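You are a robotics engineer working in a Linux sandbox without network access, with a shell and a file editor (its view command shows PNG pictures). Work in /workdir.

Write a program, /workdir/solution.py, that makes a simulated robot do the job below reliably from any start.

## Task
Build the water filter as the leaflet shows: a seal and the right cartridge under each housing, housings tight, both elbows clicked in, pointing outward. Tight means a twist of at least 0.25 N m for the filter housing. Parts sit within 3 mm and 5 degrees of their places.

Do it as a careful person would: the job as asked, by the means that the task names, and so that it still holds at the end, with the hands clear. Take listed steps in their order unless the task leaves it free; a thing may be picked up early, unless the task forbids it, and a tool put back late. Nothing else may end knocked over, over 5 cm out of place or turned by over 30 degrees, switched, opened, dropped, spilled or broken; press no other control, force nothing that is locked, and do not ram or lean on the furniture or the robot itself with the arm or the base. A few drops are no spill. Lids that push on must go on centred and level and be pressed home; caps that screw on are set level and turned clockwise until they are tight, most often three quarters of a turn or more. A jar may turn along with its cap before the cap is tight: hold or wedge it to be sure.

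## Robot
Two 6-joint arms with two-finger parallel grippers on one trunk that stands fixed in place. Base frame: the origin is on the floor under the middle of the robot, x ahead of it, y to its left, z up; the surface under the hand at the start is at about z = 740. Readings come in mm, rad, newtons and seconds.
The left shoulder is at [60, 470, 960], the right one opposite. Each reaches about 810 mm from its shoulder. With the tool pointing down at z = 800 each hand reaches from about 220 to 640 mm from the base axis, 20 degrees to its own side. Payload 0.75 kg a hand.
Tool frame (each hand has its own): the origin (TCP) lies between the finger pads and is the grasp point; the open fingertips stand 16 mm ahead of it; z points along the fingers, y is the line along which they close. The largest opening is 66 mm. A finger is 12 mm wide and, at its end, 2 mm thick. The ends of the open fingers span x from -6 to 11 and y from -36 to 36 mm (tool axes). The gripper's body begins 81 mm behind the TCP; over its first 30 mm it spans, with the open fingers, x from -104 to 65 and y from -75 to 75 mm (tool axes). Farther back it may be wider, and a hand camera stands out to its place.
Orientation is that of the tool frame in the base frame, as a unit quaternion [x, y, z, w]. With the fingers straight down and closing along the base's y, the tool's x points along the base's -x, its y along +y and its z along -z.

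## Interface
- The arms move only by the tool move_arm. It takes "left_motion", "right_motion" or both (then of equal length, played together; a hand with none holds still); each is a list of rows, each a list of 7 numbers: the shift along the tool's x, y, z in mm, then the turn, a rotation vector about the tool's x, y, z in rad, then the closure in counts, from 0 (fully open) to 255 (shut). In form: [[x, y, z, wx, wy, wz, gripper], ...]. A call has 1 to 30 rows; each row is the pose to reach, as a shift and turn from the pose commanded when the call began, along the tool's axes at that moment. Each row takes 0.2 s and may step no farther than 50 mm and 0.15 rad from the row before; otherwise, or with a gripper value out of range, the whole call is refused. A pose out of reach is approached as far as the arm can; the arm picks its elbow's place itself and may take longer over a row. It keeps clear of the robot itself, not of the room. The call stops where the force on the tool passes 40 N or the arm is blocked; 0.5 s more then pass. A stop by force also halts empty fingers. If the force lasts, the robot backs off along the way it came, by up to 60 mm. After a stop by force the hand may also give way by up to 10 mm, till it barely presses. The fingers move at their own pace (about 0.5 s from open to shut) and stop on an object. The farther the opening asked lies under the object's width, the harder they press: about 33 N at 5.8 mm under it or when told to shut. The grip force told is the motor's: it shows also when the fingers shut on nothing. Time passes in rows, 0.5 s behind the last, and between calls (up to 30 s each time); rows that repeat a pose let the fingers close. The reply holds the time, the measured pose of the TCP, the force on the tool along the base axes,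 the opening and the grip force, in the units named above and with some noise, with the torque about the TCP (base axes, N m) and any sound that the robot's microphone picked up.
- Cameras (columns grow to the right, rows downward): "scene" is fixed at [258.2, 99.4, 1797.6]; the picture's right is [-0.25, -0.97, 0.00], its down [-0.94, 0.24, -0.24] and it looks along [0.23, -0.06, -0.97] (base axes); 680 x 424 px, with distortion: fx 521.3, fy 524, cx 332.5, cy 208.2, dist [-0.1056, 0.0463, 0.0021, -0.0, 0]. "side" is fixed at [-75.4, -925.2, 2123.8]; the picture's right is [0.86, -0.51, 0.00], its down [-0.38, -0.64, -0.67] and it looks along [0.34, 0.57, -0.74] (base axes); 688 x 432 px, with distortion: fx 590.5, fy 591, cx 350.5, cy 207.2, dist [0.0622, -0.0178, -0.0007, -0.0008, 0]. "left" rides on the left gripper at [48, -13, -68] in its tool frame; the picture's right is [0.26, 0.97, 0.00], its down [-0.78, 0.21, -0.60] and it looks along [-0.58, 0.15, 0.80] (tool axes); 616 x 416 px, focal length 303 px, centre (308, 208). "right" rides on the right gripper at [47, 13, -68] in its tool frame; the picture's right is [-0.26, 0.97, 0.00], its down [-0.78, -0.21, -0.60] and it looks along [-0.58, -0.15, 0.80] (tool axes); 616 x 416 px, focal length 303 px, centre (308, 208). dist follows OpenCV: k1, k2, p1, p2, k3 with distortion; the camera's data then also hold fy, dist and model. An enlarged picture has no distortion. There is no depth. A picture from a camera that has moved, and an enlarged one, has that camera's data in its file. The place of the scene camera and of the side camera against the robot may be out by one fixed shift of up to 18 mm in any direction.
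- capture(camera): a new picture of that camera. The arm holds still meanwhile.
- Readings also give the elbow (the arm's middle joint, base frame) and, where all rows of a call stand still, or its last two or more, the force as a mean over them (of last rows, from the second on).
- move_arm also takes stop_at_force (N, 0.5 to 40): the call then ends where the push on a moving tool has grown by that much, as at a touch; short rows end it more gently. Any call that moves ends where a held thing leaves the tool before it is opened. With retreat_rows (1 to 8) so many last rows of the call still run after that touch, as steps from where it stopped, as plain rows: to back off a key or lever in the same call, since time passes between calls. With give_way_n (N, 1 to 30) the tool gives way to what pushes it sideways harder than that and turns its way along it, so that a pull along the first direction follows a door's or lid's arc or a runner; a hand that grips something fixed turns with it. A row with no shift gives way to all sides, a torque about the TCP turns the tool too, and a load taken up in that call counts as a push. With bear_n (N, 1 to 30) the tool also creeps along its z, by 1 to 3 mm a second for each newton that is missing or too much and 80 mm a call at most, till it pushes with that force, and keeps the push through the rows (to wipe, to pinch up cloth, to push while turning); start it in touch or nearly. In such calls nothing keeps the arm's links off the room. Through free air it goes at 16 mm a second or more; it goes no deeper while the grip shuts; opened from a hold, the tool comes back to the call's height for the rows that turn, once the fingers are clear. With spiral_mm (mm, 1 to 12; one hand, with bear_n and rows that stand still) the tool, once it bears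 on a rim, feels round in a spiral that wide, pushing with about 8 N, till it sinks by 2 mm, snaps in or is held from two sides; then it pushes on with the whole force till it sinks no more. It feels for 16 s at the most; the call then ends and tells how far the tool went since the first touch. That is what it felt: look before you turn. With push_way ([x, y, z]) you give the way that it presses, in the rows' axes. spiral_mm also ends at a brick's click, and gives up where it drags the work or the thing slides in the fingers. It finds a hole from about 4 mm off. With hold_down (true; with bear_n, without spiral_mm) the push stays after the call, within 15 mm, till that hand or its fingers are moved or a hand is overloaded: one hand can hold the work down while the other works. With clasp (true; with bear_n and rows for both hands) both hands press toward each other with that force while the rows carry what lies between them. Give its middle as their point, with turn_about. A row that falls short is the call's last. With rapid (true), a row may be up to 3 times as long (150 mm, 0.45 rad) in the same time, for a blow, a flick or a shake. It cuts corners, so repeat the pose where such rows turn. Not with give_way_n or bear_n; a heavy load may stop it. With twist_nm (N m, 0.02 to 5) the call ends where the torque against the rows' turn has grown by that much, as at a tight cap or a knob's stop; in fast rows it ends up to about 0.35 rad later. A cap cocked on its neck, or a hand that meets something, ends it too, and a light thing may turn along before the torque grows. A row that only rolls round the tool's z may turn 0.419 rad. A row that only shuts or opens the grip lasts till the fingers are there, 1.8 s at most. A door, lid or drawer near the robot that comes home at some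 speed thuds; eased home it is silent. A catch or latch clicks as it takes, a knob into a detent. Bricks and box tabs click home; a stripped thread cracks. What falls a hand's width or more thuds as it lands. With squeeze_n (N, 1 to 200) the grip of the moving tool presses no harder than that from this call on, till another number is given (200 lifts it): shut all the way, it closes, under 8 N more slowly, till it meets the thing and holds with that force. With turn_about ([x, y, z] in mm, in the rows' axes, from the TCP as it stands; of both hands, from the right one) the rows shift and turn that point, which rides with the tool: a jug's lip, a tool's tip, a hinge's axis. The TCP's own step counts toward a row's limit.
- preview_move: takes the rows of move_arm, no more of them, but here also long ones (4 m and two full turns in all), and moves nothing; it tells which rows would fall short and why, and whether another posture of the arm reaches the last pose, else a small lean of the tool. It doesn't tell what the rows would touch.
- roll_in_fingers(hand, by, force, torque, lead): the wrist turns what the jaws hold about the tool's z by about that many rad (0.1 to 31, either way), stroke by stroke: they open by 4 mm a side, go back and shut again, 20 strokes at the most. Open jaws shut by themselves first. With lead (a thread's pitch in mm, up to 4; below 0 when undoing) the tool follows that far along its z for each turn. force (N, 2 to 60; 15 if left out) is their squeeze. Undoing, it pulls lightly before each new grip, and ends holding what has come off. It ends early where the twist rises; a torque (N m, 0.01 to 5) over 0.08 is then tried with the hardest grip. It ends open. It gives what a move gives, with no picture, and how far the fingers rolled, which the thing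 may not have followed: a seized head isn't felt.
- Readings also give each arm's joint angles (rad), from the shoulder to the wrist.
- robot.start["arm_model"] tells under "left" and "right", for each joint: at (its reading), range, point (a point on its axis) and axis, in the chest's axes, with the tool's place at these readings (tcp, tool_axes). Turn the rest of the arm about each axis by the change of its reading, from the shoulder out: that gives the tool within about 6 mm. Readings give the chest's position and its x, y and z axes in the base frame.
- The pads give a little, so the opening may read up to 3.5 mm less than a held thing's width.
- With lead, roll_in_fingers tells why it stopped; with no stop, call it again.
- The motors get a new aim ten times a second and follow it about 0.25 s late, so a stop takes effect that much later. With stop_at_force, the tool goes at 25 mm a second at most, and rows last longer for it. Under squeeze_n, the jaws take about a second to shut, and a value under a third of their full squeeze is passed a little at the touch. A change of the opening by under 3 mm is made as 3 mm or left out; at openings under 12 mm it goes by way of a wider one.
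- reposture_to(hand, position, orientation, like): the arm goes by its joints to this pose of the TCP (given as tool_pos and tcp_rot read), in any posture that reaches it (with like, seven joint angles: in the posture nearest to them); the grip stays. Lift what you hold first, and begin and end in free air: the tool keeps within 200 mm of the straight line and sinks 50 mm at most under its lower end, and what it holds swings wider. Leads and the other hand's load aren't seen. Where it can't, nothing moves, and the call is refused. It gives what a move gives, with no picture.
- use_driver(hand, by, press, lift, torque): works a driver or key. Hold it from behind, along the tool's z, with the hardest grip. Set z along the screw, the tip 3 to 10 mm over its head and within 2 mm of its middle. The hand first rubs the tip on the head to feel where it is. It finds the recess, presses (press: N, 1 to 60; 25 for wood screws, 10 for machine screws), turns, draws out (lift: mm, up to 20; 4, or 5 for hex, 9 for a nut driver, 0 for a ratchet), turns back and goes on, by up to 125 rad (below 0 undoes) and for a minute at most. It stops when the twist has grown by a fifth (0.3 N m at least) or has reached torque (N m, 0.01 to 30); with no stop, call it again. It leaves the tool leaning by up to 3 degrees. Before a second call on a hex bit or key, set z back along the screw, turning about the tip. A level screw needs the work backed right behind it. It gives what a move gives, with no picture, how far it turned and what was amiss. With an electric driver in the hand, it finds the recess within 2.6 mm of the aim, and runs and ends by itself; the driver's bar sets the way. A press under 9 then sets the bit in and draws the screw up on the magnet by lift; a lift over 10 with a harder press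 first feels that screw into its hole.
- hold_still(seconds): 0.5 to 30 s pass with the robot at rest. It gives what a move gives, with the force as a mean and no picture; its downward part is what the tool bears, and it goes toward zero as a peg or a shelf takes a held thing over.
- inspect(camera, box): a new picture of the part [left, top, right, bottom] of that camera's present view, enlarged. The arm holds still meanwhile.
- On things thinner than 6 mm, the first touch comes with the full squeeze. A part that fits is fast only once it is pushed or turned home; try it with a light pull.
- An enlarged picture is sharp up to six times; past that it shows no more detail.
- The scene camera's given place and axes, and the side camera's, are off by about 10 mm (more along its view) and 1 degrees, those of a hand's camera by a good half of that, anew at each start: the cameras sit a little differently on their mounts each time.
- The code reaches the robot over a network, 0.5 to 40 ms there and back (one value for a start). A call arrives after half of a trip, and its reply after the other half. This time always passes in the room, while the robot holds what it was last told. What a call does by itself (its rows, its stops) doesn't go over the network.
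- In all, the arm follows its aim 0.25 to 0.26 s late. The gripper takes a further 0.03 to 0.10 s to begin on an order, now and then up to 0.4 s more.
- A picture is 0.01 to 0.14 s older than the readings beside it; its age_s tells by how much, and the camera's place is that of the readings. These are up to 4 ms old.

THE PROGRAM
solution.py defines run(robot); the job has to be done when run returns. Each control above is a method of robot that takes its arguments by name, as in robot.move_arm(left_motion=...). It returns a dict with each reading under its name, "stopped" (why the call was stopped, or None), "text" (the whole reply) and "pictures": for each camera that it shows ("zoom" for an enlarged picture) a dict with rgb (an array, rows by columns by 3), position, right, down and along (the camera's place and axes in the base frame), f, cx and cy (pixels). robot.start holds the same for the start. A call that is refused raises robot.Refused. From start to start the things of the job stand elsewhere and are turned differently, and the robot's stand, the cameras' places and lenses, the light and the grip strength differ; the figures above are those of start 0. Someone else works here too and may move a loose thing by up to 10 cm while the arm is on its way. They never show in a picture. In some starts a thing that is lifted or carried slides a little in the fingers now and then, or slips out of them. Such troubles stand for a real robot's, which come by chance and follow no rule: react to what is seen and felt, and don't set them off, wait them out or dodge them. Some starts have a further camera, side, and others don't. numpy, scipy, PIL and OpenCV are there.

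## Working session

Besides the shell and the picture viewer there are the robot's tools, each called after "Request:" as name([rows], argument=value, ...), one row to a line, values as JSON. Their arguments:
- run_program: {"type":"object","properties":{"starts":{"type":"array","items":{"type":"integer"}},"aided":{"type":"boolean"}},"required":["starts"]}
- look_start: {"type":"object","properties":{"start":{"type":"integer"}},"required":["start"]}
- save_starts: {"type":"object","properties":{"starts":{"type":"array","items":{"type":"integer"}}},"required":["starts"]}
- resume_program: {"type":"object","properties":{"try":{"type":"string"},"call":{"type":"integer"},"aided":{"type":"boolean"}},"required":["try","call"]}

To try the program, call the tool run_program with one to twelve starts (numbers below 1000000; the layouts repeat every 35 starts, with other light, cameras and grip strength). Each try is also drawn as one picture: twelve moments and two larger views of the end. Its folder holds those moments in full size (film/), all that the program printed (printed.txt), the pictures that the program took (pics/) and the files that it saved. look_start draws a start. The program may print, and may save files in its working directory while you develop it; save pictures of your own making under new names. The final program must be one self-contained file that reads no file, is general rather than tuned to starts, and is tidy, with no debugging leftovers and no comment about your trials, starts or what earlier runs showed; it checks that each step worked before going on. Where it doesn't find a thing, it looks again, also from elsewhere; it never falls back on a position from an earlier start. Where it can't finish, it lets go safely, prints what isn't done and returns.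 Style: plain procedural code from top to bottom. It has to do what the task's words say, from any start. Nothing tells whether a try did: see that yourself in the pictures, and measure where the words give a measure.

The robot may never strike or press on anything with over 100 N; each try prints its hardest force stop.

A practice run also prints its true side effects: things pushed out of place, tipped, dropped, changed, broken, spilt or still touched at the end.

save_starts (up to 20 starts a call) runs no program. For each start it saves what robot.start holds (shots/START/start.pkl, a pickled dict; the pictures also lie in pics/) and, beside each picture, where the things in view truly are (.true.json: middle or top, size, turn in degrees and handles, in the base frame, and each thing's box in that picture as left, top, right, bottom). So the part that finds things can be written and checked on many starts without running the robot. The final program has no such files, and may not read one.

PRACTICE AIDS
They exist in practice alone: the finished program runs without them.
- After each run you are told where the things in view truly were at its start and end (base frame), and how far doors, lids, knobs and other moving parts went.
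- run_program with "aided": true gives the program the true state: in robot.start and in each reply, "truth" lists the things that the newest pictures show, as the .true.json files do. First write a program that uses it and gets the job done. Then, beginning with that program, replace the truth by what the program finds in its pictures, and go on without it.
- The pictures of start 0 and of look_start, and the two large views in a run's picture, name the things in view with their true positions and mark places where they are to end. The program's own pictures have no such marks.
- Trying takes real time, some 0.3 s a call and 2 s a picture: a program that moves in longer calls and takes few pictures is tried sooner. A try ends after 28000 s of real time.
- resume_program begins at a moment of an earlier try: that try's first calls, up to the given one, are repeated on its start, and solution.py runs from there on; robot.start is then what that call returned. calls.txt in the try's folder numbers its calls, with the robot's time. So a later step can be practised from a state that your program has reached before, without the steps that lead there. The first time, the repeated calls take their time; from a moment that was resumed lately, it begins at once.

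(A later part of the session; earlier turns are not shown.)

Request:
run_program(starts=[29,28,27,21,101,112,123,134,145,156,167,178], aided=true)

```text
start 29: the program ran to its end; ended at 1558 s after 891 calls; force stops 0; side effects: none; picture: runs/042_start29/film.png
truly, at the start (base frame, mm): seal ring middle [493.0, -150.0, 760.0], turned -90.0 degrees; sediment cartridge middle [399.0, 467.0, 791.0], turned -37.0 degrees; seal ring middle [492.0, -240.0, 760.0], turned -90.0 degrees; carbon cartridge middle [355.0, 356.0, 791.0], turned -166.0 degrees; seal ring middle [556.0, -196.0, 760.0], turned -90.0 degrees; softener cartridge middle [541.0, 458.0, 791.0], turned -87.0 degrees; filter housing middle [596.0, 118.0, 769.0], turned 127.0 degrees; filter housing middle [578.0, 339.0, 769.0], turned 124.0 degrees; filter housing middle [673.0, 385.0, 811.0], turned -128.0 degrees; red elbow middle [468.0, -380.0, 749.0], turned -39.0 degrees; blue elbow middle [676.0, -326.0, 749.0], turned 85.0 degrees; parts board middle [525.0, -228.0, 750.0], turned -90.0 degrees
truly, at the end (base frame, mm): seal ring middle [480.0, 185.0, 782.0], turned -69.0 degrees; sediment cartridge middle [480.0, 184.0, 843.0], turned -73.0 degrees; seal ring middle [480.0, 14.0, 782.0], turned -34.0 degrees; carbon cartridge middle [480.0, 100.0, 843.0], turned 168.0 degrees; seal ring middle [480.0, 100.0, 782.0], turned -5.0 degrees; softener cartridge middle [480.0, 15.0, 843.0], turned -155.0 degrees; filter housing middle [480.0, 15.0, 855.0], turned -168.0 degrees; filter housing middle [480.0, 100.0, 855.0], turned -172.0 degrees; filter housing middle [480.0, 185.0, 855.0], turned -151.0 degrees; red elbow middle [480.0, 256.0, 789.0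], turned -91.0 degrees; blue elbow middle [480.0, -56.0, 789.0], turned -90.0 degrees
The filter is built.

start 28: the program ran to its end; ended at 1492 s after 870 calls; force stops 0; side effects: none; picture: runs/042_start28/film.png
truly, at the start (base frame, mm): seal ring middle [487.0, -206.0, 760.0], turned -104.0 degrees; sediment cartridge middle [513.0, 339.0, 791.0], turned -173.0 degrees; seal ring middle [465.0, -294.0, 760.0], turned -104.0 degrees; carbon cartridge middle [588.0, 258.0, 791.0], turned -71.0 degrees; seal ring middle [537.0, -265.0, 760.0], turned -104.0 degrees; softener cartridge middle [442.0, 338.0, 791.0], turned -108.0 degrees; filter housing middle [679.0, 194.0, 769.0], turned -69.0 degrees; filter housing middle [616.0, 338.0, 811.0], turned -85.0 degrees; filter housing middle [692.0, 453.0, 769.0], turned -121.0 degrees; red elbow middle [568.0, -461.0, 749.0], turned 9.0 degrees; blue elbow middle [774.0, -402.0, 749.0], turned -77.0 degrees; parts board middle [501.0, -289.0, 750.0], turned -104.0 degrees
truly, at the end (base frame, mm): seal ring middle [530.0, 135.0, 782.0], turned -3.0 degrees; sediment cartridge middle [530.0, 134.0, 843.0], turned 171.0 degrees; seal ring middle [530.0, -35.0, 782.0], turned -28.0 degrees; carbon cartridge middle [530.0, 49.0, 843.0], turned -110.0 degrees; seal ring middle [530.0, 50.0, 782.0], turned -13.0 degrees; softener cartridge middle [530.0, -36.0, 843.0], turned 162.0 degrees; filter housing middle [530.0, -35.0, 855.0], turned 136.0 degrees; filter housing middle [530.0, 50.0, 855.0], turned -102.0 degrees; filter housing middle [530.0, 135.0, 855.0], turned 75.0 degrees; red elbow middle [530.0, 206.0, 789.0], turned -89.0 degrees; blue elbow middle [530.0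, -106.0, 789.0], turned -89.0 degrees
The filter is built.

start 27: the program ran to its end; ended at 1705 s after 958 calls; force stops 0; side effects: none; picture: runs/042_start27/film.png
truly, at the start (base frame, mm): seal ring middle [499.0, -249.0, 760.0], turned -82.0 degrees; sediment cartridge middle [424.0, 442.0, 791.0], turned 32.0 degrees; seal ring middle [512.0, -338.0, 760.0], turned -82.0 degrees; carbon cartridge middle [310.0, 130.0, 791.0], turned 105.0 degrees; seal ring middle [568.0, -285.0, 760.0], turned -82.0 degrees; softener cartridge middle [358.0, 281.0, 791.0], turned 136.0 degrees; filter housing middle [588.0, 144.0, 769.0], turned -68.0 degrees; filter housing middle [602.0, 314.0, 769.0], turned -176.0 degrees; filter housing middle [619.0, 466.0, 769.0], turned 52.0 degrees; red elbow middle [393.0, -507.0, 749.0], turned 23.0 degrees; blue elbow middle [571.0, -441.0, 752.0], turned -87.0 degrees; parts board middle [543.0, -321.0, 750.0], turned -82.0 degrees
truly, at the end (base frame, mm): seal ring middle [480.0, 85.0, 782.0], turned -28.0 degrees; sediment cartridge middle [479.0, 84.0, 843.0], turned -4.0 degrees; seal ring middle [480.0, -85.0, 782.0], turned -84.0 degrees; carbon cartridge middle [480.0, 0.0, 843.0], turned 89.0 degrees; seal ring middle [480.0, 0.0, 782.0], turned -33.0 degrees; softener cartridge middle [479.0, -86.0, 843.0], turned 22.0 degrees; filter housing middle [480.0, -85.0, 855.0], turned 147.0 degrees; filter housing middle [480.0, 0.0, 855.0], turned 167.0 degrees; filter housing middle [480.0, 85.0, 855.0], turned -4.0 degrees; red elbow middle [480.0, 156.0, 789.0], turned -90.0 degrees; blue elbow middle [480.0, -156.0, 789.0], turned -91.0 degrees
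The filter is built.

start 21: the program ran to its end; ended at 1540 s after 928 calls; force stops 0; side effects: none; picture: runs/042_start21/film.png
truly, at the start (base frame, mm): seal ring middle [563.0, -278.0, 760.0], turned -77.0 degrees; sediment cartridge middle [374.0, 361.0, 791.0], turned 170.0 degrees; seal ring middle [583.0, -366.0, 760.0], turned -77.0 degrees; carbon cartridge middle [331.0, 133.0, 791.0], turned 36.0 degrees; seal ring middle [634.0, -308.0, 760.0], turned -77.0 degrees; softener cartridge middle [468.0, 333.0, 791.0], turned -81.0 degrees; filter housing middle [608.0, 195.0, 769.0], turned 43.0 degrees; filter housing middle [564.0, 311.0, 811.0], turned -95.0 degrees; filter housing middle [648.0, 454.0, 769.0], turned 126.0 degrees; red elbow middle [439.0, -271.0, 749.0], turned -179.0 degrees; blue elbow middle [611.0, -465.0, 751.0], turned 28.0 degrees; parts board middle [612.0, -346.0, 750.0], turned -77.0 degrees
truly, at the end (base frame, mm): seal ring middle [480.0, 84.0, 782.0], turned -20.0 degrees; sediment cartridge middle [481.0, 84.0, 843.0], turned 114.0 degrees; seal ring middle [480.0, -86.0, 782.0], turned -32.0 degrees; carbon cartridge middle [478.0, 0.0, 843.0], turned 71.0 degrees; seal ring middle [480.0, 0.0, 782.0], turned -42.0 degrees; filter housing middle [480.0, -85.0, 855.0], turned -177.0 degrees; filter housing middle [480.0, 0.0, 855.0], turned -143.0 degrees; filter housing middle [480.0, 85.0, 855.0], turned -172.0 degrees; red elbow middle [480.0, 156.0, 789.0], turned -88.0 degrees; blue elbow middle [480.0, -156.0, 789.0], turned -90.0 degrees
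The filter is built.

start 101: the program ran to its end; ended at 1561 s after 865 calls; force stops 0; side effects: none; picture: runs/042_start101/film.png
truly, at the start (base frame, mm): seal ring middle [567.0, -219.0, 760.0], turned -101.0 degrees; sediment cartridge middle [302.0, 385.0, 791.0], turned -92.0 degrees; seal ring middle [549.0, -307.0, 760.0], turned -101.0 degrees; carbon cartridge middle [465.0, 267.0, 791.0], turned -149.0 degrees; seal ring middle [620.0, -276.0, 760.0], turned -101.0 degrees; softener cartridge middle [438.0, 349.0, 791.0], turned -75.0 degrees; filter housing middle [597.0, 164.0, 769.0], turned -172.0 degrees; filter housing middle [603.0, 286.0, 769.0], turned -153.0 degrees; filter housing middle [570.0, 469.0, 769.0], turned 137.0 degrees; red elbow middle [439.0, -531.0, 749.0], turned -33.0 degrees; blue elbow middle [650.0, -373.0, 750.0], turned 93.0 degrees; parts board middle [584.0, -301.0, 750.0], turned -101.0 degrees
truly, at the end (base frame, mm): seal ring middle [480.0, 85.0, 782.0], turned -56.0 degrees; sediment cartridge middle [481.0, 85.0, 843.0], turned -59.0 degrees; seal ring middle [480.0, -85.0, 782.0], turned -49.0 degrees; carbon cartridge middle [480.0, -2.0, 843.0], turned -138.0 degrees; seal ring middle [480.0, 0.0, 782.0], turned -46.0 degrees; softener cartridge middle [479.0, -86.0, 843.0], turned -40.0 degrees; filter housing middle [480.0, -85.0, 855.0], turned 164.0 degrees; filter housing middle [480.0, 0.0, 855.0], turned 179.0 degrees; filter housing middle [480.0, 85.0, 855.0], turned -12.0 degrees; red elbow middle [480.0, 156.0, 789.0], turned -90.0 degrees; blue elbow middle [480.0, -156.0, 789.0], turned -90.0 degrees
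The filter is built.

start 112: the program ran to its end; ended at 1417 s after 960 calls; force stops 0; side effects: none; picture: runs/042_start112/film.png
truly, at the start (base frame, mm): seal ring middle [478.0, -313.0, 760.0], turned -87.0 degrees; sediment cartridge middle [423.0, 303.0, 791.0], turned 124.0 degrees; seal ring middle [482.0, -403.0, 760.0], turned -87.0 degrees; carbon cartridge middle [598.0, 50.0, 791.0], turned 169.0 degrees; seal ring middle [543.0, -355.0, 760.0], turned -87.0 degrees; softener cartridge middle [386.0, 196.0, 791.0], turned -126.0 degrees; filter housing middle [630.0, 165.0, 769.0], turned -118.0 degrees; filter housing middle [578.0, 256.0, 811.0], turned -69.0 degrees; filter housing middle [594.0, 408.0, 769.0], turned -90.0 degrees; red elbow middle [433.0, -491.0, 749.0], turned 21.0 degrees; blue elbow middle [421.0, -567.0, 749.0], turned 7.0 degrees; parts board middle [515.0, -388.0, 750.0], turned -87.0 degrees
truly, at the end (base frame, mm): seal ring middle [481.0, 35.0, 782.0], turned 164.0 degrees; sediment cartridge middle [481.0, 34.0, 843.0], turned 134.0 degrees; seal ring middle [480.0, -135.0, 782.0], turned -32.0 degrees; carbon cartridge middle [480.0, -54.0, 844.0], turned 126.0 degrees; seal ring middle [481.0, -50.0, 782.0], turned -43.0 degrees; softener cartridge middle [480.0, -137.0, 843.0], turned 126.0 degrees; filter housing middle [480.0, -135.0, 855.0], turned -27.0 degrees; filter housing middle [479.0, -58.0, 862.0], turned -111.0 degrees; filter housing middle [480.0, 35.0, 855.0], turned 76.0 degrees; red elbow middle [433.0, -491.0, 749.0], turned 21.0 degrees; blue elbow middle [421.0, -567.0, 749.0], turned 7.0 degrees
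Not done: housing at the middle; red elbow at the inlet; blue elbow at the outlet

start 123: the program ran to its end; ended at 1409 s after 800 calls; force stops 2, the hardest at 46 N; side effects: none; picture: runs/042_start123/film.png
truly, at the start (base frame, mm): seal ring middle [523.0, -246.0, 760.0], turned -97.0 degrees; sediment cartridge middle [489.0, 525.0, 791.0], turned -30.0 degrees; seal ring middle [511.0, -335.0, 760.0], turned -97.0 degrees; carbon cartridge middle [324.0, 311.0, 791.0], turned -52.0 degrees; seal ring middle [580.0, -298.0, 760.0], turned -97.0 degrees; softener cartridge middle [487.0, 298.0, 791.0], turned -92.0 degrees; filter housing middle [602.0, 125.0, 769.0], turned -39.0 degrees; filter housing middle [574.0, 353.0, 811.0], turned -71.0 degrees; filter housing middle [582.0, 441.0, 811.0], turned -91.0 degrees; red elbow middle [534.0, -399.0, 757.0], turned -175.0 degrees; blue elbow middle [667.0, -326.0, 749.0], turned -41.0 degrees; parts board middle [546.0, -326.0, 750.0], turned -97.0 degrees
truly, at the end (base frame, mm): seal ring middle [480.0, 135.0, 782.0], turned -2.0 degrees; sediment cartridge middle [480.0, 134.0, 843.0], turned -73.0 degrees; seal ring middle [481.0, -35.0, 782.0], turned -33.0 degrees; carbon cartridge middle [479.0, 49.0, 843.0], turned -25.0 degrees; seal ring middle [481.0, 49.0, 782.0], turned -32.0 degrees; softener cartridge middle [480.0, -36.0, 843.0], turned -95.0 degrees; filter housing middle [480.0, -35.0, 855.0], turned -165.0 degrees; filter housing middle [480.0, 50.0, 855.0], turned -130.0 degrees; filter housing middle [480.0, 135.0, 855.0], turned -145.0 degrees; red elbow middle [480.0, 206.0, 789.0], turned -91.0 degrees; blue elbow middle [480.0, -106.0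, 789.0], turned -89.0 degrees
The filter is built.

start 134: the program ran to its end; ended at 1603 s after 924 calls; force stops 0; side effects: none; picture: runs/042_start134/film.png
truly, at the start (base frame, mm): seal ring middle [493.0, -150.0, 760.0], turned -90.0 degrees; sediment cartridge middle [399.0, 467.0, 791.0], turned -37.0 degrees; seal ring middle [492.0, -240.0, 760.0], turned -90.0 degrees; carbon cartridge middle [355.0, 356.0, 791.0], turned -166.0 degrees; seal ring middle [556.0, -196.0, 760.0], turned -90.0 degrees; softener cartridge middle [541.0, 458.0, 791.0], turned -87.0 degrees; filter housing middle [596.0, 118.0, 769.0], turned 127.0 degrees; filter housing middle [578.0, 339.0, 769.0], turned 124.0 degrees; filter housing middle [673.0, 385.0, 811.0], turned -128.0 degrees; red elbow middle [468.0, -380.0, 749.0], turned -39.0 degrees; blue elbow middle [676.0, -326.0, 749.0], turned 85.0 degrees; parts board middle [525.0, -228.0, 750.0], turned -90.0 degrees
truly, at the end (base frame, mm): seal ring middle [480.0, 184.0, 782.0], turned -37.0 degrees; sediment cartridge middle [480.0, 183.0, 843.0], turned -81.0 degrees; seal ring middle [481.0, 15.0, 782.0], turned -34.0 degrees; carbon cartridge middle [480.0, 98.0, 843.0], turned 166.0 degrees; seal ring middle [480.0, 100.0, 782.0], turned -13.0 degrees; softener cartridge middle [480.0, 15.0, 843.0], turned -159.0 degrees; filter housing middle [480.0, 15.0, 855.0], turned -166.0 degrees; filter housing middle [480.0, 100.0, 855.0], turned -178.0 degrees; filter housing middle [480.0, 185.0, 855.0], turned 165.0 degrees; red elbow middle [481.0, 256.0, 789.0], turned -94.0 degrees; blue elbow middle [480.0, -56.0, 789.0], turned -90.0 degrees
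The filter is built.

start 145: the program ran to its end; ended at 1497 s after 857 calls; force stops 0; side effects: none; picture: runs/042_start145/film.png
truly, at the start (base frame, mm): seal ring middle [545.0, -254.0, 760.0], turned -78.0 degrees; sediment cartridge middle [330.0, 320.0, 791.0], turned 68.0 degrees; seal ring middle [564.0, -342.0, 760.0], turned -78.0 degrees; carbon cartridge middle [561.0, 303.0, 791.0], turned 125.0 degrees; seal ring middle [616.0, -284.0, 760.0], turned -78.0 degrees; softener cartridge middle [398.0, 297.0, 791.0], turned -103.0 degrees; filter housing middle [610.0, 147.0, 769.0], turned -61.0 degrees; filter housing middle [663.0, 295.0, 811.0], turned -77.0 degrees; filter housing middle [521.0, 414.0, 811.0], turned -67.0 degrees; red elbow middle [529.0, -468.0, 749.0], turned -92.0 degrees; blue elbow middle [628.0, -490.0, 749.0], turned 15.0 degrees
truly, at the end (base frame, mm): seal ring middle [480.0, 85.0, 782.0], turned -22.0 degrees; sediment cartridge middle [480.0, 84.0, 843.0], turned 90.0 degrees; seal ring middle [480.0, -85.0, 782.0], turned -39.0 degrees; carbon cartridge middle [479.0, 0.0, 843.0], turned 86.0 degrees; seal ring middle [480.0, 0.0, 782.0], turned -30.0 degrees; softener cartridge middle [481.0, -86.0, 843.0], turned 115.0 degrees; filter housing middle [480.0, -85.0, 855.0], turned 157.0 degrees; filter housing middle [480.0, 0.0, 855.0], turned -117.0 degrees; filter housing middle [480.0, 85.0, 855.0], turned -123.0 degrees; red elbow middle [480.0, 156.0, 789.0], turned -90.0 degrees; blue elbow middle [480.0, -156.0, 789.0], turned -90.0 degrees
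The filter is built.

start 156: the program ran to its end; ended at 1533 s after 884 calls; force stops 0; side effects: none; picture: runs/042_start156/film.png
truly, at the start (base frame, mm): seal ring middle [588.0, -243.0, 760.0], turned -71.0 degrees; sediment cartridge middle [430.0, 373.0, 791.0], turned -42.0 degrees; seal ring middle [617.0, -328.0, 760.0], turned -71.0 degrees; carbon cartridge middle [462.0, 244.0, 791.0], turned -29.0 degrees; seal ring middle [662.0, -265.0, 760.0], turned -71.0 degrees; softener cartridge middle [343.0, 228.0, 791.0], turned 34.0 degrees; filter housing middle [585.0, 123.0, 769.0], turned -39.0 degrees; filter housing middle [600.0, 300.0, 811.0], turned -94.0 degrees; filter housing middle [552.0, 407.0, 811.0], turned -96.0 degrees; red elbow middle [373.0, -289.0, 749.0], turned -89.0 degrees; blue elbow middle [549.0, -493.0, 749.0], turned 144.0 degrees; parts board middle [644.0, -305.0, 750.0], turned -71.0 degrees
truly, at the end (base frame, mm): seal ring middle [480.0, 85.0, 782.0], turned 0.0 degrees; sediment cartridge middle [481.0, 84.0, 843.0], turned -71.0 degrees; seal ring middle [481.0, -85.0, 782.0], turned -39.0 degrees; carbon cartridge middle [479.0, -1.0, 843.0], turned -18.0 degrees; seal ring middle [480.0, 0.0, 782.0], turned -35.0 degrees; softener cartridge middle [480.0, -86.0, 843.0], turned -43.0 degrees; filter housing middle [480.0, -85.0, 855.0], turned -171.0 degrees; filter housing middle [480.0, 0.0, 855.0], turned -105.0 degrees; filter housing middle [480.0, 85.0, 855.0], turned -145.0 degrees; red elbow middle [480.0, 156.0, 789.0], turned -90.0 degrees; blue elbow middle [480.0, -156.0, 789.0], turned -92.0 degrees
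The filter is built.

start 167: the program ran to its end; ended at 3688 s after 1349 calls; force stops 0; side effects: none; picture: runs/042_start167/film.png
truly, at the start (base frame, mm): seal ring middle [499.0, -249.0, 760.0], turned -82.0 degrees; sediment cartridge middle [424.0, 442.0, 791.0], turned 32.0 degrees; seal ring middle [512.0, -338.0, 760.0], turned -82.0 degrees; carbon cartridge middle [310.0, 130.0, 791.0], turned 105.0 degrees; seal ring middle [568.0, -285.0, 760.0], turned -82.0 degrees; softener cartridge middle [358.0, 281.0, 791.0], turned 136.0 degrees; filter housing middle [588.0, 144.0, 769.0], turned -68.0 degrees; filter housing middle [602.0, 314.0, 769.0], turned -176.0 degrees; filter housing middle [619.0, 466.0, 769.0], turned 52.0 degrees; red elbow middle [393.0, -507.0, 749.0], turned 23.0 degrees; blue elbow middle [571.0, -441.0, 752.0], turned -87.0 degrees
truly, at the end (base frame, mm): seal ring middle [480.0, 84.0, 782.0], turned 10.0 degrees; sediment cartridge middle [481.0, 85.0, 843.0], turned -9.0 degrees; seal ring middle [480.0, -85.0, 782.0], turned -33.0 degrees; carbon cartridge middle [480.0, 0.0, 843.0], turned 87.0 degrees; seal ring middle [480.0, 0.0, 782.0], turned -27.0 degrees; softener cartridge middle [480.0, -86.0, 843.0], turned -159.0 degrees; filter housing middle [480.0, -85.0, 855.0], turned 154.0 degrees; filter housing middle [480.0, 0.0, 855.0], turned 175.0 degrees; filter housing middle [481.0, 84.0, 855.0], turned -99.0 degrees; red elbow middle [393.0, -507.0, 749.0], turned 23.0 degrees; blue elbow middle [571.0, -441.0, 752.0], turned -87.0 degrees
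Not done: housing at the inlet end; red elbow at the inlet; blue elbow at the outlet

start 178: the program ran to its end; ended at 1447 s after 798 calls; force stops 0; side effects: none; picture: runs/042_start178/film.png
truly, at the start (base frame, mm): seal ring middle [609.0, -282.0, 760.0], turned -92.0 degrees; sediment cartridge middle [380.0, 394.0, 791.0], turned -121.0 degrees; seal ring middle [606.0, -372.0, 760.0], turned -92.0 degrees; carbon cartridge middle [347.0, 275.0, 791.0], turned -91.0 degrees; seal ring middle [671.0, -329.0, 760.0], turned -92.0 degrees; softener cartridge middle [468.0, 315.0, 791.0], turned 1.0 degrees; filter housing middle [581.0, 165.0, 769.0], turned -96.0 degrees; filter housing middle [612.0, 311.0, 811.0], turned -89.0 degrees; filter housing middle [505.0, 403.0, 811.0], turned -65.0 degrees; red elbow middle [332.0, -325.0, 749.0], turned 14.0 degrees; blue elbow middle [401.0, -456.0, 749.0], turned -10.0 degrees; parts board middle [639.0, -360.0, 750.0], turned -92.0 degrees
truly, at the end (base frame, mm): seal ring middle [480.0, 85.0, 782.0], turned -30.0 degrees; sediment cartridge middle [479.0, 84.0, 843.0], turned -115.0 degrees; seal ring middle [480.0, -85.0, 782.0], turned -40.0 degrees; carbon cartridge middle [480.0, 0.0, 843.0], turned -152.0 degrees; seal ring middle [481.0, 0.0, 782.0], turned -45.0 degrees; softener cartridge middle [481.0, -85.0, 843.0], turned -95.0 degrees; filter housing middle [480.0, -85.0, 855.0], turned 154.0 degrees; filter housing middle [480.0, 0.0, 855.0], turned -113.0 degrees; filter housing middle [480.0, 85.0, 855.0], turned -90.0 degrees; red elbow middle [480.0, 156.0, 789.0], turned -90.0 degrees; blue elbow middle [480.0, -156.0, 789.0], turned -91.0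 degrees
The filter is built.
```

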